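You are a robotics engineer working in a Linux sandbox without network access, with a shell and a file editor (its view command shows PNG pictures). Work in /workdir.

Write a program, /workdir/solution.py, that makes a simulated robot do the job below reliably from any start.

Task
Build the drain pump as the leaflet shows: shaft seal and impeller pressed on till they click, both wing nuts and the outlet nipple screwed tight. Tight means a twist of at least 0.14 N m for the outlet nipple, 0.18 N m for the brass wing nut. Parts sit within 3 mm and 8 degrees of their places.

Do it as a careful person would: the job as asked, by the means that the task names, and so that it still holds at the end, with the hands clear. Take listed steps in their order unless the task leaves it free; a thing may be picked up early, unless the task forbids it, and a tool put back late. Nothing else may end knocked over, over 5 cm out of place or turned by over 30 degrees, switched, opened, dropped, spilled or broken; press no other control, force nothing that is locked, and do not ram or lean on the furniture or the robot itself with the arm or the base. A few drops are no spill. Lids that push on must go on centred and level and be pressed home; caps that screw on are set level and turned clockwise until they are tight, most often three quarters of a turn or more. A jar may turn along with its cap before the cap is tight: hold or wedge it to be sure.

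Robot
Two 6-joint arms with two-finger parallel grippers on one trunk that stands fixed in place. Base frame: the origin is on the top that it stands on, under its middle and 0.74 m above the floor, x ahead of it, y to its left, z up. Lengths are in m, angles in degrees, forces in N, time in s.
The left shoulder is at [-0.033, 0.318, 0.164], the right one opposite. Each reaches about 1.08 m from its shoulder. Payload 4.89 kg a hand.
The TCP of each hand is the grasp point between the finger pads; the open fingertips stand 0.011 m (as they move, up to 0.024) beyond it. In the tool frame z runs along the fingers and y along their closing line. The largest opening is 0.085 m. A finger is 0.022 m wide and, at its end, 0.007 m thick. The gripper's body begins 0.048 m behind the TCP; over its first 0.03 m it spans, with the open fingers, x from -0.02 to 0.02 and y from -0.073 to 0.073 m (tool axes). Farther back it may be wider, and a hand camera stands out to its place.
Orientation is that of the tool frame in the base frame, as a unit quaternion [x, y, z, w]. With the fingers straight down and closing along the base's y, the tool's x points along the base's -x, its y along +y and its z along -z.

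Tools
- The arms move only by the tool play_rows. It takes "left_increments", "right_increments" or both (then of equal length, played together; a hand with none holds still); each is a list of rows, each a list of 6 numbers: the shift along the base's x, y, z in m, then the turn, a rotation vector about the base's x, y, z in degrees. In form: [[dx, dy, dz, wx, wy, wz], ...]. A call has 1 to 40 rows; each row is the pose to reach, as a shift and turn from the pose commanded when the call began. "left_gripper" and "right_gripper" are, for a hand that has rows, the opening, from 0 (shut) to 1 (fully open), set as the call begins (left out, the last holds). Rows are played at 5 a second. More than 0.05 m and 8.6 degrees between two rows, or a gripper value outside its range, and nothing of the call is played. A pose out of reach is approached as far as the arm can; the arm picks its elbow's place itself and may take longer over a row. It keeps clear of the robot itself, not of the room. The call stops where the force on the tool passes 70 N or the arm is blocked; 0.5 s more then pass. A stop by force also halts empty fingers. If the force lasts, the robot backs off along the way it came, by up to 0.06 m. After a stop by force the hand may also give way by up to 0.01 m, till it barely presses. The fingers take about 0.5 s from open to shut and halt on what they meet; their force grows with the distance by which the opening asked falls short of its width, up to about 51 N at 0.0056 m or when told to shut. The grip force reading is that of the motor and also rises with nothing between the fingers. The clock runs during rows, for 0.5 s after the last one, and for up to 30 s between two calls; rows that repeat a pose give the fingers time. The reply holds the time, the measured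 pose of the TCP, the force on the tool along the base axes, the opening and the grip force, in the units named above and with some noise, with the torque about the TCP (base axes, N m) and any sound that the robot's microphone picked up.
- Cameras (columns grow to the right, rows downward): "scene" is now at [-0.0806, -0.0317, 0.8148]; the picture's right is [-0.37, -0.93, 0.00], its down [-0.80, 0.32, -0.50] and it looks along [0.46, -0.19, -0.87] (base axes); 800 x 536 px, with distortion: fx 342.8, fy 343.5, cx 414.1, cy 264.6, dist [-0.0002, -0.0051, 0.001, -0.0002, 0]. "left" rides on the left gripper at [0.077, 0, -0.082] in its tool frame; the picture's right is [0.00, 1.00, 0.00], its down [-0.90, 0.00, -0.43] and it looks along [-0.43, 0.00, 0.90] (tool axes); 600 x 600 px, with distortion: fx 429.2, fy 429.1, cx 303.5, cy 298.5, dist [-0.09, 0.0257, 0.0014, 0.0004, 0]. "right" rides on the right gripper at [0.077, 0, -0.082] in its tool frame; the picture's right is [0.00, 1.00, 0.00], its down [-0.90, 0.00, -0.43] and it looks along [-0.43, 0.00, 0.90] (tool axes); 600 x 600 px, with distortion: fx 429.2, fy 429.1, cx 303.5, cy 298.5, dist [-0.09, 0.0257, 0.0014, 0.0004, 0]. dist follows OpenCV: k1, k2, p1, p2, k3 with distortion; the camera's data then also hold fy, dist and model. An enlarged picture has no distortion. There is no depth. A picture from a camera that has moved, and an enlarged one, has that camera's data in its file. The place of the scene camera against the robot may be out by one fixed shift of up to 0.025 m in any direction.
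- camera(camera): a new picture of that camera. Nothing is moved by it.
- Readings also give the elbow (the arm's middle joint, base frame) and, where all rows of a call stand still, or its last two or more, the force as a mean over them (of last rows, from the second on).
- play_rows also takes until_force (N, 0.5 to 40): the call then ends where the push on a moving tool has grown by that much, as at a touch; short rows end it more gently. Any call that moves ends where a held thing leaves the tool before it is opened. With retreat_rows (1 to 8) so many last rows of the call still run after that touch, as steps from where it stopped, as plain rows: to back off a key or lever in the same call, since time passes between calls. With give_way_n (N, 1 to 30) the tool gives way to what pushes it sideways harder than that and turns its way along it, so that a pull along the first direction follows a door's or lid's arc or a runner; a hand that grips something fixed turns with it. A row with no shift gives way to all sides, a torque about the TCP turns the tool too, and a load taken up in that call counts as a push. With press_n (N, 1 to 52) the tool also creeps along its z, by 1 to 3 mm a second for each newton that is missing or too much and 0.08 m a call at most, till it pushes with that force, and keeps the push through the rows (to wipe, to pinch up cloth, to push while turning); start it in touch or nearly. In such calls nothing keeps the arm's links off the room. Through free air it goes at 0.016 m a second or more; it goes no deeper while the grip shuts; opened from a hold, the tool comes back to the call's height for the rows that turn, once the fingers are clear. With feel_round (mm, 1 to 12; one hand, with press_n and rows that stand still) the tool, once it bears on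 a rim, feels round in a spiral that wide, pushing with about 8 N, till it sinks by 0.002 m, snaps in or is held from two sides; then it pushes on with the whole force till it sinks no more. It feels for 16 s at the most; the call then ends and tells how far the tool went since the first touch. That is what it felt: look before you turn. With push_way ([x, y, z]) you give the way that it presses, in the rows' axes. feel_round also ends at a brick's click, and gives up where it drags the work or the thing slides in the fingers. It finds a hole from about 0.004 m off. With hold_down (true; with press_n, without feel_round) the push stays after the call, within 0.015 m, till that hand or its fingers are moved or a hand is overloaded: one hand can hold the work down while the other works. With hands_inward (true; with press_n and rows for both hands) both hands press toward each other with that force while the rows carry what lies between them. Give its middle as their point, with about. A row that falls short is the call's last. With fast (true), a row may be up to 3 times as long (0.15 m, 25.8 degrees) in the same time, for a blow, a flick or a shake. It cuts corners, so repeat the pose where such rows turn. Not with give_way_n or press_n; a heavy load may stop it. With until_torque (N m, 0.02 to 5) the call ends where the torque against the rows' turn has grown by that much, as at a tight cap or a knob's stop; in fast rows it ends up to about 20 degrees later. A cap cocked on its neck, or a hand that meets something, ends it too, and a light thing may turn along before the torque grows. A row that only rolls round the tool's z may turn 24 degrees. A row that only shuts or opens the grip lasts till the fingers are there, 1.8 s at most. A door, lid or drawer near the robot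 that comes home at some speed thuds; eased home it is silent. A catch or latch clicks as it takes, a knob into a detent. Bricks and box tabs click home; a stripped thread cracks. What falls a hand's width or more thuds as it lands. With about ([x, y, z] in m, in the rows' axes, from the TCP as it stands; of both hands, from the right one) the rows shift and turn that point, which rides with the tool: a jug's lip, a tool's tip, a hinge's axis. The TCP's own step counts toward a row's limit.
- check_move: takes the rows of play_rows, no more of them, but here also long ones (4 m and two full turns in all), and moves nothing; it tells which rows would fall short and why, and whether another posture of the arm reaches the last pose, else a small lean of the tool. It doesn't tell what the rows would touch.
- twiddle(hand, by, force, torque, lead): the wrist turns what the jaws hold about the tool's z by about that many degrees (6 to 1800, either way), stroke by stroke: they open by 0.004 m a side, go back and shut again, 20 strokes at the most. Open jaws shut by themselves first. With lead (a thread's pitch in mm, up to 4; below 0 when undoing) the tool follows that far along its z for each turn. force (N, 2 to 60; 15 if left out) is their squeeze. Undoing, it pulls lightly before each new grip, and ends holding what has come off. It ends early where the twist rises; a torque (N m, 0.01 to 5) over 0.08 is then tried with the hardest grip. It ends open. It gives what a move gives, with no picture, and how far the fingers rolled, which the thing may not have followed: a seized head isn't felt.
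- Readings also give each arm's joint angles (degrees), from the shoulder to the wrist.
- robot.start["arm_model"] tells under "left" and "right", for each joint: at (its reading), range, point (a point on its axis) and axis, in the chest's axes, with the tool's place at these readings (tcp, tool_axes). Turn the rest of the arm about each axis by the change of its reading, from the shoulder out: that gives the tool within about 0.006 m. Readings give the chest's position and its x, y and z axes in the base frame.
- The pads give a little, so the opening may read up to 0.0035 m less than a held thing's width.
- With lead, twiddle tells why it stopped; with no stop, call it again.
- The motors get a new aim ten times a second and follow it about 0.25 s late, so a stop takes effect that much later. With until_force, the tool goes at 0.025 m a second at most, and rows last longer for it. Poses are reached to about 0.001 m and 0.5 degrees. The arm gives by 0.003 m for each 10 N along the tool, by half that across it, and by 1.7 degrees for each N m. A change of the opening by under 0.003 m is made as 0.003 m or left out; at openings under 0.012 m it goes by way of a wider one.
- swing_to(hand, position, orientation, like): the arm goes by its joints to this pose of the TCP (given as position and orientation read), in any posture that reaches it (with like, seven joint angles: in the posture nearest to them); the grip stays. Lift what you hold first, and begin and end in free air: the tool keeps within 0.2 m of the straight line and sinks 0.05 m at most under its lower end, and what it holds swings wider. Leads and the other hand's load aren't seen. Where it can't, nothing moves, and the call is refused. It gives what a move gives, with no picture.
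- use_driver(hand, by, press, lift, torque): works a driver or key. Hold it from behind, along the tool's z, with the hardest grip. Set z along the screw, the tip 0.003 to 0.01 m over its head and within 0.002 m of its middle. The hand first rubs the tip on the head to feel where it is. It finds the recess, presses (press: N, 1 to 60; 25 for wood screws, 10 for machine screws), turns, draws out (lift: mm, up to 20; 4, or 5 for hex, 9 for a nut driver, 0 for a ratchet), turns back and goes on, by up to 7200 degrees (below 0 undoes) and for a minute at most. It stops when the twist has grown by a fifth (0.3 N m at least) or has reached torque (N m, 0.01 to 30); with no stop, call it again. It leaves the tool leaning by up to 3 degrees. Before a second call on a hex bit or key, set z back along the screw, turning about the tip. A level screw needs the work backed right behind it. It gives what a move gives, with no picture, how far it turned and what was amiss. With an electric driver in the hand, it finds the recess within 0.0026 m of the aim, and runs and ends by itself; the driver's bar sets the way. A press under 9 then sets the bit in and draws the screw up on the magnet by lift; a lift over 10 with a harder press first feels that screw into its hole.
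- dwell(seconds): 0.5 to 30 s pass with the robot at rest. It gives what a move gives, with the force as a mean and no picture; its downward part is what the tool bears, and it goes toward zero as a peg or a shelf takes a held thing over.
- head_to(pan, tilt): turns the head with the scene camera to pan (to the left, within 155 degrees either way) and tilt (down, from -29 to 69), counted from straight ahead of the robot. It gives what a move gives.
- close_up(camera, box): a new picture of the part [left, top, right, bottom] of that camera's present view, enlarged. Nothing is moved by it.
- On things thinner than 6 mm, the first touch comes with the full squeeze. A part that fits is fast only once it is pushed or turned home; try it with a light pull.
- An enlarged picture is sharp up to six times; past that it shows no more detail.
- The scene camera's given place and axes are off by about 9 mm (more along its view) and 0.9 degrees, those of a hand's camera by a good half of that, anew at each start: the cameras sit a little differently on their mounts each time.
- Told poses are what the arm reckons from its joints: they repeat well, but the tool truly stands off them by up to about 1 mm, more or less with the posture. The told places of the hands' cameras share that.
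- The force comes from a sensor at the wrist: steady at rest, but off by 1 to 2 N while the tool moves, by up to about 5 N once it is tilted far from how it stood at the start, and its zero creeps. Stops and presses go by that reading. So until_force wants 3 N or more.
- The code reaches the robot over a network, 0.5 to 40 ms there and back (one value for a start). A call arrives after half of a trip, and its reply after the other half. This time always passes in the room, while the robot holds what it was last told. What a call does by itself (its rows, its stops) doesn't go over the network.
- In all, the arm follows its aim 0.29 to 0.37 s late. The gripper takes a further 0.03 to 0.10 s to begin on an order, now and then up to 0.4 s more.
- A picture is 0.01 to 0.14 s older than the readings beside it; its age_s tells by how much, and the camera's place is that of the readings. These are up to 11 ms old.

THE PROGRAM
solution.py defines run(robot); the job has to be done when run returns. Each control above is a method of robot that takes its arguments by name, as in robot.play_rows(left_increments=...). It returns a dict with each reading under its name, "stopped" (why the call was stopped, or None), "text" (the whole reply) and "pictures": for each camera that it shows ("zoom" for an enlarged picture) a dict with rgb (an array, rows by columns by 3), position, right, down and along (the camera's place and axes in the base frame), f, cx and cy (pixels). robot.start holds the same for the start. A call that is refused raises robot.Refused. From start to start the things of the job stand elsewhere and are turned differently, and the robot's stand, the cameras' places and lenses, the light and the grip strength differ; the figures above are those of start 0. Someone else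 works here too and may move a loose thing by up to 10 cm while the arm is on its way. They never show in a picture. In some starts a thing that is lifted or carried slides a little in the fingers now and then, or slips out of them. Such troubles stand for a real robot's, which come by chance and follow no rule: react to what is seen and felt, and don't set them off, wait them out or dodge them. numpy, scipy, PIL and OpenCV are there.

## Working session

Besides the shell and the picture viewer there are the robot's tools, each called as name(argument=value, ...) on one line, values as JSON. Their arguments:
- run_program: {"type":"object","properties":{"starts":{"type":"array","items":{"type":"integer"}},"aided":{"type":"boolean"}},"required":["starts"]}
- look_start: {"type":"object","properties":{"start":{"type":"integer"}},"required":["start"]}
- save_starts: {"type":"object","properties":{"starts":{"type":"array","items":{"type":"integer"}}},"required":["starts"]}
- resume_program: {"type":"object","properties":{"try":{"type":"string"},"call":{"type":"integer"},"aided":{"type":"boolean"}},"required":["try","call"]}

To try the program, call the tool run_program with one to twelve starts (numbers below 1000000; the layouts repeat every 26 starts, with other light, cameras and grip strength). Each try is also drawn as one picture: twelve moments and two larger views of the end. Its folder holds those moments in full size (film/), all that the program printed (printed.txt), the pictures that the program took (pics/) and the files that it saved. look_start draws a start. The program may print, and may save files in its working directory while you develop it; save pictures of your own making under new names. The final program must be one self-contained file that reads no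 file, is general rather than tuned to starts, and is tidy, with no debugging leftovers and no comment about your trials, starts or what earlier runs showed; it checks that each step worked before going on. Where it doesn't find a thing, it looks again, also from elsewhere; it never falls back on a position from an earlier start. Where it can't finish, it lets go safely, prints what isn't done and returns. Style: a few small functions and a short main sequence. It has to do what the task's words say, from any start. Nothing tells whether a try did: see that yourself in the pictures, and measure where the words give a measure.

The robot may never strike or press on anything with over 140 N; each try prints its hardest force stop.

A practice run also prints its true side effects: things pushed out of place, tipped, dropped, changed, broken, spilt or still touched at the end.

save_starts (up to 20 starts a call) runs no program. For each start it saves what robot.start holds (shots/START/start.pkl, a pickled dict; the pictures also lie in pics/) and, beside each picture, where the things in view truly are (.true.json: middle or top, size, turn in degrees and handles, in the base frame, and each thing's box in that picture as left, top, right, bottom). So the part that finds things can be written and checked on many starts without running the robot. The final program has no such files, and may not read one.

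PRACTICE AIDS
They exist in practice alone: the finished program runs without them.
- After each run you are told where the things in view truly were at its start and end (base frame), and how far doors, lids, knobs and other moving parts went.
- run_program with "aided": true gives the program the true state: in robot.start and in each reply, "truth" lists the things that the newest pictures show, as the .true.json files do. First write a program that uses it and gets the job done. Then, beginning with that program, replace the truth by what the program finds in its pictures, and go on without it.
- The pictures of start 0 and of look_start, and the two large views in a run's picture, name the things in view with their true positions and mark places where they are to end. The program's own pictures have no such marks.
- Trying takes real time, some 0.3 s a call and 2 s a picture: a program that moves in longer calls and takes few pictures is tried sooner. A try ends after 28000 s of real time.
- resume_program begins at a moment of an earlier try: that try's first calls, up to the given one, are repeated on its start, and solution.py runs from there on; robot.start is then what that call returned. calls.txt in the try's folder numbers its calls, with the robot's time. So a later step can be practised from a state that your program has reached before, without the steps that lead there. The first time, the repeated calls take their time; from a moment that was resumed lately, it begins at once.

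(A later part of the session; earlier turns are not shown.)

```bash
cd /workdir && wc -l src/*.py && cat src/mk.sh && cat src/a_geo.py src/b_shapes.py
```

```text
    93 src/a_geo.py
   212 src/b_shapes.py
   222 src/c_see.py
    78 src/d_kin.py
    97 src/e_arm.py
   266 src/f_plan.py
   140 src/g_find.py
   355 src/h_hand.py
   390 src/i_build.py
    22 src/x_dbg.py
    79 src/x_exp.py
    97 src/y.py
    13 src/z.py
  2064 total
cd /workdir/src; cat a_geo.py b_shapes.py c_see.py d_kin.py e_arm.py f_plan.py g_find.py h_hand.py i_build.py "$@" > ../solution.py
"""Builds the drain pump from its leaflet: seal, impeller, ring, housing, wing nuts, ball, nipple."""
import contextlib
import copy
import itertools
import re
from typing import NamedTuple

import cv2
import numpy as np
from scipy.linalg import block_diag
from scipy.ndimage import gaussian_filter1d
from scipy.optimize import least_squares
from scipy.sparse.csgraph import dijkstra
from scipy.spatial import ConvexHull
from scipy.spatial.distance import cdist
from scipy.spatial.transform import Rotation

MM = 0.001
UP = np.array([0.0, 0.0, 1.0])
inv = np.linalg.inv
norm = np.linalg.norm


class Trouble(Exception):
    """A step did not go as it should."""


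# ---------------------------------------------------------------- poses (4 x 4 matrices)

def frame(shift=(0, 0, 0), turn=(0, 0, 0)):
    """The pose with this shift (m) and this rotation vector (degrees)."""
    pose = np.eye(4)
    pose[:3, :3] = Rotation.from_rotvec(turn, degrees=True).as_matrix()
    pose[:3, 3] = shift
    return pose


def rise(height):
    return frame((0, 0, height))


def spin(degrees):
    return frame(turn=(0, 0, degrees))


def carry(pose, points):
    return points @ pose[:3, :3].T + pose[:3, 3]


def heading(pose):
    return np.degrees(np.arctan2(pose[1, 0], pose[0, 0]))


def lean(pose):
    return np.degrees(np.arccos(np.clip(pose[2, 2], -1, 1)))


def upright(pose):
    return frame(pose[:3, 3], (0, 0, heading(pose)))


def on_table(pose):
    return frame(pose[:3, 3] * (1, 1, 0), (0, 0, heading(pose)))


def apart(a, b):
    """The distance between two poses, seen from above."""
    return norm(a[:2, 3] - b[:2, 3])


def difference(start, goal):
    """The row (shift and rotation vector in base axes) that leads from one pose to others."""
    turn = Rotation.from_matrix(goal[..., :3, :3] @ start[:3, :3].T).as_rotvec(degrees=True)
    return np.concatenate([goal[..., :3, 3] - start[:3, 3], turn], -1)


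def alike(pose, others, distance, degrees):
    step = difference(pose, others)
    return (norm(step[..., :3], axis=-1) < distance) & (norm(step[..., 3:], axis=-1) < degrees)


def displaced(pose, row):
    moved = frame(turn=row[3:]) @ pose
    moved[:3, 3] = pose[:3, 3] + row[:3]
    return moved


def dot(a, b):
    return (a * b).sum(-1)


DOWN = frame(turn=(180, 0, 0))

# ---------------------------------------------------------------- shapes of the things

def post(r, z0, z1, x=0, y=0):
    return x, y, 0, 0, r, z0, z1


def block(x0, x1, y0, y1, z0, z1):
    return (x0 + x1) / 2, (y0 + y1) / 2, (x1 - x0) / 2, (y1 - y0) / 2, 0, z0, z1


def rim(r, z, x=0, y=0, arc=(0, 360)):
    """Points on a level circle, each with its tangent."""
    count = int(np.clip(2 * r, 16, 48) * (arc[1] - arc[0]) / 360)
    a = np.radians(np.linspace(*arc, count, endpoint=False))
    return np.c_[x + r * np.cos(a), y + r * np.sin(a), z + 0 * a, -np.sin(a), np.cos(a), 0 * a]


def line(*corners):
    """Points on a chain of straight edges, each with its tangent."""
    parts = []
    for a, b in zip(np.array(corners[:-1], float), np.array(corners[1:], float)):
        points = np.linspace(a, b, int(np.clip(norm(b - a) / 2, 3, 14)) + 2)[1:-1]
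        parts.append(np.c_[points, 0 * points + (b - a) / norm(b - a)])
    return np.vstack(parts)


def rectangle(x0, x1, y0, y1, z):
    return line((x0, y0, z), (x1, y0, z), (x1, y1, z), (x0, y1, z), (x0, y0, z))


def on_panel(x, up):
    """A point of the leaflet's slanted sheet."""
    return x, 0.47 * up - 95, 0.89 * up


def hidden(solids, points, eye):
    """Which points have one of the upright solids between them and the eye."""
    x, y, half_x, half_y, r, z0, z1 = solids.T
    way, skin = ((eye - points) / norm(eye - points, axis=1, keepdims=True) + 1e-9)[:, None], 0.4 * MM
    offset = points[:, None] - np.c_[x, y, (z0 + z1) / 2]
    half = np.c_[half_x + r, half_y + r, (z1 - z0) / 2] - skin
    ends = np.stack([(-half - offset) / way, (half - offset) / way])
    near, far = np.maximum(ends.min(0).max(2), 0), ends.max(0).min(2)
    way, offset = way[..., :2], offset[..., :2]
    middle = -dot(offset, way) / dot(way, way)
    chord = np.sqrt(np.maximum(middle ** 2 - (dot(offset, offset) - (r - skin) ** 2) / dot(way, way), 0))
    chord[:, r == 0] = np.inf
    return (np.minimum(far, middle + chord) > np.maximum(near, middle - chord)).any(1)


class Shape:
    """Edges, round walls and solids of a thing, or its radius as a ball, in mm from the middle of its foot."""

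    def __init__(self, edges=(), walls=(), solids=(), ball=0):
        self.ball = ball * MM
        self.edges = np.vstack([np.zeros((0, 6)), *edges]) * [MM, MM, MM, 1, 1, 1]
        self.walls = np.reshape(walls, (-1, 7)) * MM
        self.solids = np.reshape(solids, (-1, 7)) * MM

    @property
    def radius(self):
        return norm(self.edges[:, :2], axis=1).max()

    @property
    def height(self):
        return self.solids[:, 6].max()

    def plus(self, other, place):
        """This shape with another one that stands on it, unturned, at a place."""
        x, y, z = place
        both = Shape()
        both.edges = np.vstack([self.edges, other.edges + (x, y, z, 0, 0, 0)])
        both.walls = np.vstack([self.walls, other.walls + (x, y, 0, 0, 0, z, z)])
        both.solids = np.vstack([self.solids, other.solids + (x, y, 0, 0, 0, z, z)])
        return both

    def outline(self, eye):
        """The edge points and tangents that an eye at this place of the shape's frame sees."""
        if self.ball:
            axes = np.linalg.svd([eye - self.ball * UP])[2][[1, 2, 0]]
            return (self.edges[:, :3] - self.ball * UP) @ axes + self.ball * UP, self.edges[:, 3:] @ axes
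        edges = [self.edges]
        for x, y, _, _, r, z0, z1 in self.walls:
            bearing = np.arctan2(eye[1] - y, eye[0] - x)
            spread = np.arccos(min(r / np.hypot(eye[0] - x, eye[1] - y), 1))
            for a in (bearing - spread, bearing + spread):
                edges.append([(x + r * np.cos(a), y + r * np.sin(a), z, 0, 0, 1) for z in np.linspace(z0, z1, 10)[1:-1]])
        edges = np.vstack(edges)
        edges = edges[~hidden(self.solids, edges[:, :3], eye)]
        return edges[:, :3], edges[:, 3:]


SIDES = (-1, 1)
STUD, OUTLET = 52.4, -56.5
MOTOR = Shape(
    [rim(2.1, 93.7), rim(23.7, 74.2), rim(11.4, 74.2), rim(23.7, 65.4), rectangle(-70, 70, -55, 55, 6),
     line((32, -22, 49.4), (32, 45, 49.4), (-32, 45, 49.4), (-32, -22, 49.4))]
    + [rim(33.2, z, arc=arc) for z in (59.6, 65.4) for arc in ((20, 160), (200, 340))]
    + [rim(2, 111, s * STUD) for s in SIDES]
    + [rim(11, 65.4, s * STUD, arc=(90 - 90 * s - 90, 90 - 90 * s + 90)) for s in SIDES]
    + [line((s * 32, t * 11, 65.4), (s * STUD, t * 11, 65.4)) for s in SIDES for t in SIDES]
    + [line((s * 21.1, -24, 55.5), (s * 21.1, -52.4, 55.5), (s * 24.2, -52.4, 55.5), (s * 24.2, -24, 55.5))
       for s in SIDES],
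    [post(2.95, 75, 93), post(2.9, 66, 99, -STUD), post(2.9, 66, 99, STUD)],
    [block(-70, 70, -55, 55, 0, 6), block(-32, 32, -22, 45, 6, 49.4), block(-24.2, 24.2, -52.4, -22, 6, 55.5),
     post(25, 49, 60), post(33.2, 59.6, 65.4), block(-62, 62, -11, 11, 59.6, 65.4), post(23.7, 65.4, 74.2),
     post(2.9, 74, 93.7), post(2.9, 65, 111, -STUD), post(2.9, 65, 111, STUD)])
SEAL = Shape([rim(10, 0.6), rim(10, 11.7), rim(7.42, 12.4), rim(4.85, 12.4), rim(3.38, 12)],
             [post(10, 0, 12)], [post(10, 0, 12)])
IMPELLER = Shape(
    [rim(21.2, 0), rim(21.2, 2.7), rim(6.55, 13.15)]
    + [line(*carry(spin(a), np.array([(7, s * 1.2, 12.9), (20.9, s * 1.2, 12.9)])))
       for a in range(0, 360, 60) for s in SIDES],
    [], [post(21.2, 0, 2.7), post(6.55, 0, 13.15)])
RING = Shape([rim(r, z)[::2] for r in (24.2, 29.15) for z in (0.8, 4.4)], [],
             [post(2.5, 0, 4.4, x, y) for x, y in rim(26.7, 0)[::2, :2]])
HOUSING = Shape(
    [rim(29.4, 0), rim(29.4, 31.2), rim(15.1, 57.5), rim(10.85, 57.5),
     rim(12.5, 42, y=OUTLET), rim(9.05, 42, y=OUTLET), rim(16.2, 31.2, y=OUTLET)]
    + [rim(r, z, s * STUD) for r, z in ((8.15, 0), (8.15, 31.2), (3.3, 31.2)) for s in SIDES],
    [post(29.4, 2, 31), post(14.5, 32, 50), post(12.5, 4, 28, y=OUTLET)] + [post(8.15, 2, 31, s * STUD) for s in SIDES],
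    [post(29.4, 0, 31.2), post(14.5, 31, 57.5), post(12.5, 0, 42, y=OUTLET), post(16.2, 29, 31.2, y=OUTLET),
     block(-46, 46, -1, 1, 0, 27.6), block(-10, 10, -47, -23, 2, 22)] + [post(8.15, 0, 31.2, s * STUD) for s in SIDES])
NUT = Shape(
    [rim(7.35, 0), rim(3.47, 10), rim(7.35, 10, arc=(20, 160)), rim(7.35, 10, arc=(200, 340))]
    + [line((s * 6, t * 1.4, 10), (s * 10.2, t * 1.4, 18.1), (s * 14.2, t * 1.4, 18.1)) for s in SIDES for t in SIDES],
    [post(7.35, 0, 10)], [post(7.35, 0, 10), block(-15.5, -8.5, -1.4, 1.4, 6, 17), block(8.5, 15.5, -1.4, 1.4, 6, 17)])
BALL = Shape([rim(8, 8)], [], [post(8, 0, 16)], ball=8)
NIPPLE = Shape([rim(16.9, 0), rim(16.8, 13.8), rim(8.19, 39.9), rim(5.94, 39.9)],
               [post(17, 0, 13.8), post(9.3, 17, 35)], [post(16.8, 0, 13.8), post(8.5, 13, 39.5)])
FINISHED = Shape(solids=[post(15.1, 0, 129), post(9.3, 0, 143, y=OUTLET)]
                 + [post(15.5, 0, 121, s * STUD) for s in SIDES]).plus(MOTOR, (0, 0, 0))
BOARD = Shape([rectangle(-110, 30, -40, 40, 9), rim(7.5, 17), rim(4, 17)], [],
              [block(-110, 30, -40, 40, 0, 9), block(-86, -54, -34, 34, 9, 19), post(7.5, 9, 17)])
LEAFLET = Shape(
    [line(on_panel(-x, b), on_panel(x, b)) for x, b in ((210, 0), (203, 94), (203, 182), (203, 268), (210, 297))]
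    + [line(on_panel(x, a), on_panel(x, b))
       for x, a, b in ((-210, 0, 297), (-101, 94, 268), (0, 7, 268), (101, 94, 268), (210, 0, 297))],
    [], [block(-210, 210, on_panel(0, b + 33)[1] - 1, 47 if b else 97, 0.89 * b, 0.89 * (b + 33)) for b in range(0, 297, 33)])
PRINT = np.array([[mark == '.' for mark in row] for row in reversed("""
............................
###########.................
............#......#........
......#.....##.....#........
.......................#....
..###....##.....##.....##...
.####..####...........###...
..###...#####.####..........
........#####...#..#........
.....##............##.....#.
..##............#......#....
..##.....##.....##.....##...
..###....##.....##.....##...
..###....##......###...##...
.................###........
.....##...........#####.....
.....####.........#####.....
.....####.........#####.....
....#####.........#####.....
....######........#####.....""".split())], np.float32)


class Kind(NamedTuple):
    """period: the turn that leaves it as it was (0: round). circles: radius and height (mm) of edges round its axis.
    skin: such a circle on it, where the logarithms of red over green and green over blue lie within tint.
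    grain: the pixel (mm) of the search for it. needs: the least score of a match. floor: its usual height."""
    name: str
    shape: Shape
    period: int
    circles: tuple
    skin: tuple
    tint: tuple
    grain: float
    needs: float
    floor: float = 0.0
    count: int = 1


GREY = (-0.25, 0.25, -0.25, 0.25)
KINDS = {kind.name: kind for kind in (
    Kind('leaflet', LEAFLET, 360, (), (), GREY, 6, 0),
    Kind('board', BOARD, 360, ((7.5, 17), (4, 17)), (20, 9), (0.05, 0.5, 0.1, 0.8), 1.5, 0.52),
    Kind('motor', MOTOR, 360, ((11.4, 74), (23.7, 74), (33.2, 63)), (18, 74), GREY, 2, 0.44),
    Kind('housing', HOUSING, 360, ((10.9, 57), (15.1, 57), (29.4, 31)), (24, 31), GREY, 2, 0.5),
    Kind('impeller', IMPELLER, 60, ((21.2, 2),), (14, 5), (-1.5, -0.15, -1.5, -0.15), 2, 0.45),
    Kind('ring', RING, 0, ((24.3, 2.5), (29.3, 2.5)), (26.8, 4), (0.4, 2, -0.3, 0.5), 2, 0.45, floor=0.019),
    Kind('nipple', NIPPLE, 0, ((5.9, 40), (16.8, 10)), (13, 14), GREY, 1.5, 0.5),
    Kind('ball', BALL, 0, ((8, 8),), (3, 8), (0.3, 1.5, 0.4, 2.5), 2, 0.62),
    Kind('nut', NUT, 180, ((3.5, 10), (7.5, 8)), (7, 8), (-0.05, 0.45, 0.2, 1.8), 1.5, 0.45, count=2),
    Kind('seal', SEAL, 0, ((4.5, 12), (7.6, 12), (10.3, 9)), (7, 12), GREY, 1.2, 0.52))}


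class Thing:
    """A thing at a pose that may be off by doubt (m); score tells how well it matched a picture."""

    def __init__(self, kind, pose, doubt=0.0, score=0.0):
        self.kind, self.name, self.shape = kind, kind.name, kind.shape
        self.pose, self.doubt, self.score = pose, doubt, score

    @property
    def middle(self):
        return carry(self.pose, UP * self.shape.edges[:, 2].mean())

    @property
    def balls(self):
        """Points on its edges, as balls without size."""
        return np.pad(carry(self.pose, self.shape.edges[::4, :3]), ((0, 0), (0, 1)))

    def at(self, pose):
        twin = copy.copy(self)
        twin.pose = pose
        return twin
```

```bash
cd /workdir && cat src/c_see.py src/d_kin.py
```

```text
# ---------------------------------------------------------------- measuring in pictures

def fingertips(width):
    """How far the fingertips stand beyond the TCP at this opening."""
    return min(np.sqrt(0.0571 ** 2 - (width / 2 - 0.005) ** 2) - 0.032, 0.024)


def shaded(balls, points, eye):
    """Which points have one of the balls between them and the eye."""
    rays, centres = points - eye, balls[:, :3] - eye
    lengths, onto = dot(rays, rays)[:, None], rays @ centres.T
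    part = np.clip(onto / lengths, 0.1, 1)
    return (dot(centres, centres) - 2 * part * onto + part ** 2 * lengths < balls[:, 3] ** 2).any(1)


class View:
    """An undistorted picture; mount is the small error of its camera's told place (a row)."""

    def __init__(self, picture, mount, balls=np.zeros((0, 4)), tool=None, width=0.0):
        self.rgb, self.f = picture['rgb'], picture['f']
        self.centre = np.array([picture['cx'], picture['cy']])
        axes = np.transpose([picture['right'], picture['down'], picture['along']])
        self.told = frame(picture['position'], Rotation.from_matrix(axes).as_rotvec(degrees=True))
        self.mount, self.balls, self.tool, self.width, self.screens = mount, balls, tool, width, []
        self.fields = {}
        self.tones = np.sqrt(cv2.GaussianBlur(self.rgb.astype(np.float32), (0, 0), 1.0) + 4)

    @property
    def camera(self):
        return self.told @ frame(self.mount[:3], self.mount[3:])

    def project(self, points):
        local = carry(inv(self.camera), points)
        return self.f * local[..., :2] / np.maximum(local[..., 2:], MM) + self.centre

    def shows(self, points):
        """Which points lie in the picture and not behind the robot or one of the screening things."""
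        pixels, eye = self.project(points), self.camera[:3, 3]
        inside = ((pixels > 4) & (pixels < np.array(self.rgb.shape[1::-1]) - 5)).all(1)
        inside &= ~shaded(self.balls, points, eye)
        for thing in self.screens:
            inside &= ~hidden(thing.shape.solids, carry(inv(thing.pose), points), carry(inv(thing.pose), eye))
        if self.tool is None:
            return inside
        gap, tip = self.width / 2 / MM - 1, fingertips(self.width) / MM + 2
        fingers = [block(-x, x, *sorted((s * gap, s * (gap + thick))), -80, tip - back)
                   for x, thick, back in ((13, 11, 0), (15, 22, 22), (21, 45, 40)) for s in SIDES]
        to_tool = inv(self.tool)
        return inside & ~hidden(np.array(fingers) * MM, carry(to_tool, points), (to_tool @ self.camera)[:3, 3])

    def colours(self, points):
        return cv2.remap(self.tones, self.project(points).astype(np.float32), None, cv2.INTER_LINEAR,
                         borderMode=cv2.BORDER_REPLICATE)

    def directions(self, blur):
        if blur not in self.fields:
            self.fields[blur] = directions(self.tones, blur)
        return self.fields[blur]

    def outline(self, thing):
        """A thing's visible edge points: in its own frame, as pixels, and their normals in the picture."""
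        points, tangents = thing.shape.outline((inv(thing.pose) @ self.camera)[:3, 3])
        shown = self.shows(carry(thing.pose, points))
        points, tangents = points[shown], tangents[shown]
        pixels = self.project(carry(thing.pose, points))
        along = self.project(carry(thing.pose, points + 0.1 * MM * tangents)) - pixels
        return points, pixels, along[:, ::-1] * (1, -1) / (norm(along, axis=1, keepdims=True) + 1e-9)

    def edges_near(self, pixels, normals, reach):
        """For each pixel, how far along its normal the likeliest edge lies, and how strong that is."""
        steps = np.linspace(-reach, reach, 41)
        step, profile = steps[1] - steps[0], 0
        for aside in (-2, 0, 2):
            at = (pixels + aside * normals[:, ::-1] * (1, -1))[:, None] + steps[:, None] * normals[:, None]
            profile += cv2.remap(self.tones, at.astype(np.float32), None, cv2.INTER_CUBIC,
                                 borderMode=cv2.BORDER_REPLICATE) / 3
        slope = norm(gaussian_filter1d(profile, max(0.7, 0.7 / step), axis=1, order=1, mode='nearest'), axis=2) / step
        peaks = (slope[:, 1:-1] >= slope[:, :-2]) & (slope[:, 1:-1] > slope[:, 2:])
        best = (peaks * np.sqrt(slope[:, 1:-1]) * np.exp(-(steps[1:-1] / reach) ** 2)).argmax(1)
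        rows = np.arange(len(best))
        a, b, c = (slope[rows, best + k] for k in range(3))
        between = np.clip(0.5 * (a - c) / np.minimum(a - 2 * b + c, -1e-9), -1, 1)
        return steps[best + 1] + step * between, b * peaks[rows, best]


def edge_equations(view, thing, reach):
    """How far (m) the picture's edges lie from the model's, and how that changes with its pose and the mount."""
    points, pixels, normals = view.outline(thing)
    if len(points) < 8:
        return np.zeros(0), np.zeros((0, 12)), np.zeros(0), 1.0
    camera, world = view.camera, carry(thing.pose, points)
    local = carry(inv(camera), world)
    pixel = local[:, 2].mean() / view.f
    offsets, strength = view.edges_near(pixels, normals, max(reach / pixel, 2.5))
    across = np.c_[normals, -dot(normals, local[:, :2]) / local[:, 2]] * (local[:, 2].mean() / local[:, 2:])
    in_base = across @ camera[:3, :3].T
    slopes = np.c_[in_base, np.radians(np.cross(world - thing.pose[:3, 3], in_base)),
                   -across, -np.radians(np.cross(local, across))]
    return offsets * pixel, slopes, np.clip(strength / 0.4, 0, 1) * (strength > 0.08), pixel


STANDING = (0.02, 0.02, 0, 0, 0, 20)
FIXED = (0,) * 6


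def fit(views, thing, reaches, freedom=STANDING, mount_freedom=FIXED, axes=np.eye(3)):
    """Moves a thing (and the views' mount) till its edges match the pictures; gives the share that do.

    freedom is how far it is likely to be off, in shifts and turns along the axes."""
    spread = block_diag(axes * freedom[:3], axes * freedom[3:], np.diag(mount_freedom))
    moved = np.zeros(12)
    for reach in np.array(reaches) * MM:
        equations = [edge_equations(view, thing, reach) for view in views]
        gaps, slopes, weights = (np.concatenate(part) for part in list(zip(*equations))[:3])
        if len(gaps) == 0:
            return 0.0
        scale = max(reach / 3, 0.8 * max(e[3] for e in equations))
        slopes, step = slopes @ spread, np.zeros(12)
        for _ in range(10):
            trust = (weights / (1 + ((gaps - slopes @ step) / scale) ** 2)) ** 2 / (3 * scale) ** 2
            step = np.linalg.solve(slopes.T * trust @ slopes + np.eye(12), slopes.T * trust @ gaps - moved)
        moved += step
        thing.pose = displaced(thing.pose, (spread @ step)[:6])
        views[0].mount += (spread @ step)[6:]
        hits = weights * (abs(gaps - slopes @ step) < 1.5 * scale)
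    by_view = np.split(hits, np.cumsum([len(e[0]) for e in equations]))
    return np.prod([part.mean() ** (len(part) / len(hits)) for part in by_view if len(part)])


def directions(tones, blur):
    """The edge direction at each pixel as a doubled angle, of length up to 1."""
    tones = cv2.GaussianBlur(tones, (0, 0), blur)
    slope = cv2.Sobel(tones, cv2.CV_32F, 1, 0) + 1j * cv2.Sobel(tones, cv2.CV_32F, 0, 1)
    return (slope ** 2).sum(2) / ((abs(slope) ** 2).sum(2) + 4 / blur ** 2)


def slide(view, thing, reach, turns=(0,), blur=2.0):
    """Shifts a thing over the table, by up to reach, and turns it to where its outline fits the picture best."""
    field, start, best = view.directions(blur), thing.pose, 0.0
    step = 1.25 * blur * norm(thing.middle - view.camera[:3, 3]) / view.f
    grid = np.arange(-int(reach / step), int(reach / step) + 1) * step
    shifts = np.array(list(itertools.product(grid, grid, [0])))
    moves = view.project(thing.middle + shifts) - view.project(thing.middle)
    for turn in turns:
        trial = thing.at(start @ spin(turn))
        _, pixels, normals = view.outline(trial)
        if len(pixels) < 12:
            continue
        at = np.clip(pixels[::2] + moves[:, None] + 0.5, 0, np.array(field.shape[::-1]) - 1).astype(int)
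        scores = (field[at[..., 1], at[..., 0]] @ (normals[::2] @ (1, -1j)) ** 2).real / at.shape[1]
        if scores.max() > best:
            best, thing.pose = scores.max(), frame(shifts[scores.argmax()]) @ trial.pose
    return best


def circle_map(view, kind, ground):
    """How well the circles round a kind's axis match the picture, for each place on a grid of the table."""
    score = 0
    for radius, height in kind.circles:
        field = directions(view.colours(ground + UP * (height * MM + kind.floor)), 0.9)
        span = np.arange(-int(radius / kind.grain) - 1, int(radius / kind.grain) + 2)
        offset = span + 1j * span[:, None]
        weight = np.maximum(1 - abs(abs(offset) - radius / kind.grain), 0)
        kernel = weight / weight.sum() * np.exp(2j * np.angle(offset))
        score += cv2.filter2D(field.real, -1, kernel.real) + cv2.filter2D(field.imag, -1, kernel.imag)
    return score / len(kind.circles)


def print_map(view, light, pose, ground):
    """How well the leaflet's print matches the picture, for each place on a grid in the axes of a pose."""
    match = power = 0
    for row, pattern in enumerate(PRINT - PRINT.mean()):
        pixels = view.project(carry(pose, ground + np.array(on_panel(7, 15 * row + 7)) * MM))
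        seen = cv2.remap(light, pixels.astype(np.float32), None, cv2.INTER_LINEAR)
        match += cv2.filter2D(seen, -1, pattern[None])
        power += cv2.filter2D(seen ** 2, -1, 1 + 0 * pattern[None])
    return match / np.sqrt(PRINT.size * PRINT.var() * (power + 0.3 * PRINT.size))


def leaflet_in(view, guess=None):
    """The leaflet where its print matches a picture best, anywhere or near a guess; None if it doesn't."""
    start, reach, turns = (guess.pose, 6, range(-8, 9, 2)) if guess else (frame(), 45, range(0, 360, 5))
    grain = 0.015 * view.f / norm(start[:3, 3] + 0.13 * UP - view.camera[:3, 3])
    light = view.tones.min(2)
    light = np.clip(cv2.GaussianBlur(light, (0, 0), 0.3 * grain) - cv2.GaussianBlur(light, (0, 0), 2 * grain), -2, 2)
    ground = np.dstack(np.meshgrid(np.arange(-reach - 14, reach + 15), np.arange(-reach, reach + 1), [0])) * 0.015
    scores = np.array([print_map(view, light, start @ spin(turn), ground)[:, 14:-14] for turn in turns])
    turn, *place = np.unravel_index(scores.argmax(), scores.shape)
    leaflet = Thing(KINDS['leaflet'], start @ spin(turns[turn]) @ frame(ground[:, 14:][tuple(place)]), score=scores.max())
    return leaflet if leaflet.score > 0.22 and fit([view], leaflet, (10, 8, 6, 4, 4), (0.02, 0.02, 0, 0, 0, 5)) > 0.3 else None


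def tinted(view, thing):
    """Whether the picture has the thing's colour at its place."""
    radius, height = thing.kind.skin
    spots = np.array([rim(8, 0)[:, :3] * part * radius / 8 + height * UP for part in (0.8, 1, 1.2)]) * MM
    tints = -2 * np.diff(np.log(view.colours(carry(thing.pose, spots))))
    low, high = np.reshape(thing.kind.tint, (2, 2)).T
    return ((low < tints) & (tints < high)).all(2).mean() > (0.7 if thing.kind.tint is GREY else 0.25)


def matches(view, thing, reach, turns=None):
    """Fits a thing that lies within reach, at any turn if none are given; tells whether it is there."""
    kind, pixel = thing.kind, norm(thing.middle - view.camera[:3, 3]) / view.f
    if turns is None:
        turns = np.arange(0, kind.period or 1, min(np.degrees(4 * kind.grain * MM / thing.shape.radius), 10))
    slide(view, thing, reach, turns, blur=max(round(kind.grain * MM / pixel), 1.5))
    share = fit([view], thing, np.array([2, 1.4, 1, 1]) * kind.grain)
    shown = view.shows(carry(thing.pose, thing.shape.edges[:, :3])).mean()
    thing.score = np.sqrt(share * slide(view, thing, 0, blur=1.5) * min(shown / 0.8, 1))
    return thing.score > kind.needs and tinted(view, thing)


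def sightings(view, kind, area):
    """The things of a kind that a picture shows within an area of the table (two corners)."""
    ground = np.dstack(np.meshgrid(*(np.arange(low, high, kind.grain * MM) for low, high in np.transpose(area)), [0]))
    scores = circle_map(view, kind, ground)
    peaks = (scores == cv2.dilate(scores, np.ones((9, 9)))) & (scores > 0.3)
    things = [Thing(kind, frame(place + UP * kind.floor)) for place in ground[peaks][np.argsort(-scores[peaks])[:150]]]
    things = itertools.compress(things, view.shows(np.reshape([thing.middle for thing in things], (-1, 3))))
    things = itertools.islice((thing for thing in things if tinted(view, thing)), 2 + 2 * kind.count)
    return sorted((thing for thing in things if matches(view, thing, 2 * kind.grain * MM)), key=lambda thing: -thing.score)
# ---------------------------------------------------------------- the arms' geometry

UPPER, FORE, OFFSET, WRIST, FLANGE = 0.425, 0.392, 0.134, 0.1, 0.242
LIMITS = np.array([[-168, 168], [-92, 109], [12, 162], [-63, 270], [-167, 167], [-173, 173]])
HANDED = {'left': -1.0, 'right': 1.0}
SHOULDER = {'left': np.array([0.06, 0.42, 0.164]), 'right': np.array([0.06, -0.42, 0.164])}
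FEET = np.array([(0, 0), SHOULDER['left'][:2], SHOULDER['right'][:2]])
CAMERA = np.array([0.077, 0, -0.082])
SIGHT = np.array([-0.43, 0, 0.903])
OPEN = 0.085
NOTHING = np.zeros((0, 4))
MAST = np.vstack([np.linspace((0, 0, 0.1, 0.02), (-0.17, 0, 0.78, 0.02), 30),
                  np.linspace((-0.095, 0, 0.11, 0.022), (0.045, 0, 0.11, 0.022), 8),
                  np.linspace((0, 0, 0, 0.052), (0, 0, 0.08, 0.04), 4)])
FIRST_SHOULDER, FIRST_UPPER, FIRST_ELBOW, FIRST_WRIST, FIRST_CAMERA, FIRST_PAD, FIRST_LOAD = 6, 10, 22, 38, 52, 58, 64


def links(hand, joints):
    """For rows of joint angles: the directions and joints of the arm, and the tool's pose."""
    q, s = np.radians(np.atleast_2d(joints)).T[:, :, None], HANDED[hand]
    out = np.c_[np.cos(q[0]), s * np.sin(q[0]), 0 * q[0]]
    side, pitch = s * np.cross(UP, out), q[1] + q[2] - q[3]
    upper, fore, link, ahead = (np.sin(a) * out + np.cos(a) * UP
                                for a in (q[1], q[1] + q[2], pitch + np.pi / 2, pitch + np.pi))
    z = np.cos(q[4]) * side + np.sin(q[4]) * ahead
    x = np.cos(q[5]) * link + s * np.sin(q[5]) * np.cross(z, link)
    elbow = SHOULDER[hand] + UPPER * upper
    wrist = elbow + FORE * fore
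    tool = np.tile(np.eye(4), (len(z), 1, 1))
    tool[:, :3] = np.stack([-x, -np.cross(z, x), z, wrist + OFFSET * side + WRIST * link + FLANGE * z], 2)
    return side, upper, link, elbow, wrist, tool


def joints_for(hand, tools):
    """The joint angles, elbow up and ahead, for tool poses; NaN where there are none."""
    tools, s = np.reshape(tools, (-1, 4, 4)), HANDED[hand]
    x, z = tools[:, :3, 0], tools[:, :3, 2]
    centre = tools[:, :3, 3] - FLANGE * z - SHOULDER[hand]
    with np.errstate(invalid='ignore'):
        turn = np.arctan2(centre[:, 1], centre[:, 0]) - s * np.arcsin(OFFSET / norm(centre[:, :2], axis=1))
        out = np.c_[np.cos(turn), np.sin(turn), 0 * turn]
        bend = np.arccos(dot(z, s * np.cross(UP, out)))
        pitch = np.arctan2(-dot(z, out), -z[:, 2])
        link = np.cos(pitch)[:, None] * out - np.sin(pitch)[:, None] * UP
        ahead, above = dot(centre - WRIST * link, out), (centre - WRIST * link)[:, 2]
        elbow = np.arccos((ahead ** 2 + above ** 2 - UPPER ** 2 - FORE ** 2) / (2 * UPPER * FORE))
    shoulder = np.arctan2(ahead, above) - np.arctan2(FORE * np.sin(elbow), UPPER + FORE * np.cos(elbow))
    roll = np.arctan2(-s * dot(x, np.cross(z, link)), -dot(x, link))
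    joints = np.degrees(np.c_[s * turn, shoulder, elbow, shoulder + elbow - pitch, bend, roll])
    joints[:, 0] = (joints[:, 0] + 180) % 360 - 180
    joints[~((joints > LIMITS[:, 0]) & (joints < LIMITS[:, 1])).all(1) | (dot(centre, out) < 0.12)] = np.nan
    return joints


def posture(turn, roll, radius, height):
    """Joint angles that hold the fingers straight down at this distance from the arm's foot."""
    joints = joints_for('right', frame((SHOULDER['right'][0] + radius, SHOULDER['right'][1], height)) @ DOWN)[0]
    return np.r_[turn, joints[1:5], roll]


def body(hand, joints, width=OPEN, load=NOTHING):
    """The arm as a chain of balls (x, y, z, radius) for rows of joint angles, and its load (balls in tool axes)."""
    side, _, link, elbow, wrist, tool = links(hand, joints)
    base, flange = SHOULDER[hand] + 0 * side, wrist + OFFSET * side + WRIST * link
    limbs = ((base - 0.155 * UP, base - 0.155 * UP, 0.064, 1), (base - 0.1 * UP, base + 0.02 * UP, 0.06, 5),
             (base + 0.068 * side, base + 0.158 * side, 0.06, 4), (base + 0.138 * side, elbow + 0.138 * side, 0.05, 12),
             (elbow + 0.03 * side, elbow + 0.15 * side, 0.06, 4), (elbow, wrist, 0.04, 12),
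             (wrist - 0.013 * side, wrist + 0.127 * side, 0.056, 4), (flange - 0.14 * link, flange, 0.04, 5),
             (flange, flange + 0.14 * tool[:, :3, 2], 0.044, 5))
    half, tip = width / 2, fingertips(width)
    finger = ((0, 0.044 + 0.22 * width, -0.058, 0.018), (0, half + 0.014, -0.035, 0.018), (0, half + 0.004, tip - 0.024, 0.013),
              (-0.006, half + 0.003, tip - 0.006, 0.006), (0.006, half + 0.003, tip - 0.006, 0.006))
    gripper = np.vstack([(0.055, 0, -0.11, 0.022), (0.082, 0, -0.097, 0.02),
                         *((x, s * y, z, r) for x, y, z, r in finger for s in SIDES), load])
    centres = [np.linspace(a, b, count, axis=1) for a, b, _, count in limbs]
    centres = np.hstack(centres + [gripper[:, :3] @ tool[:, :3, :3].transpose(0, 2, 1) + tool[:, None, :3, 3]])
    radii = np.concatenate([[r] * count for _, _, r, count in limbs] + [gripper[:, 3]])
    return np.dstack([centres, radii + 0 * centres[..., 0]])
```

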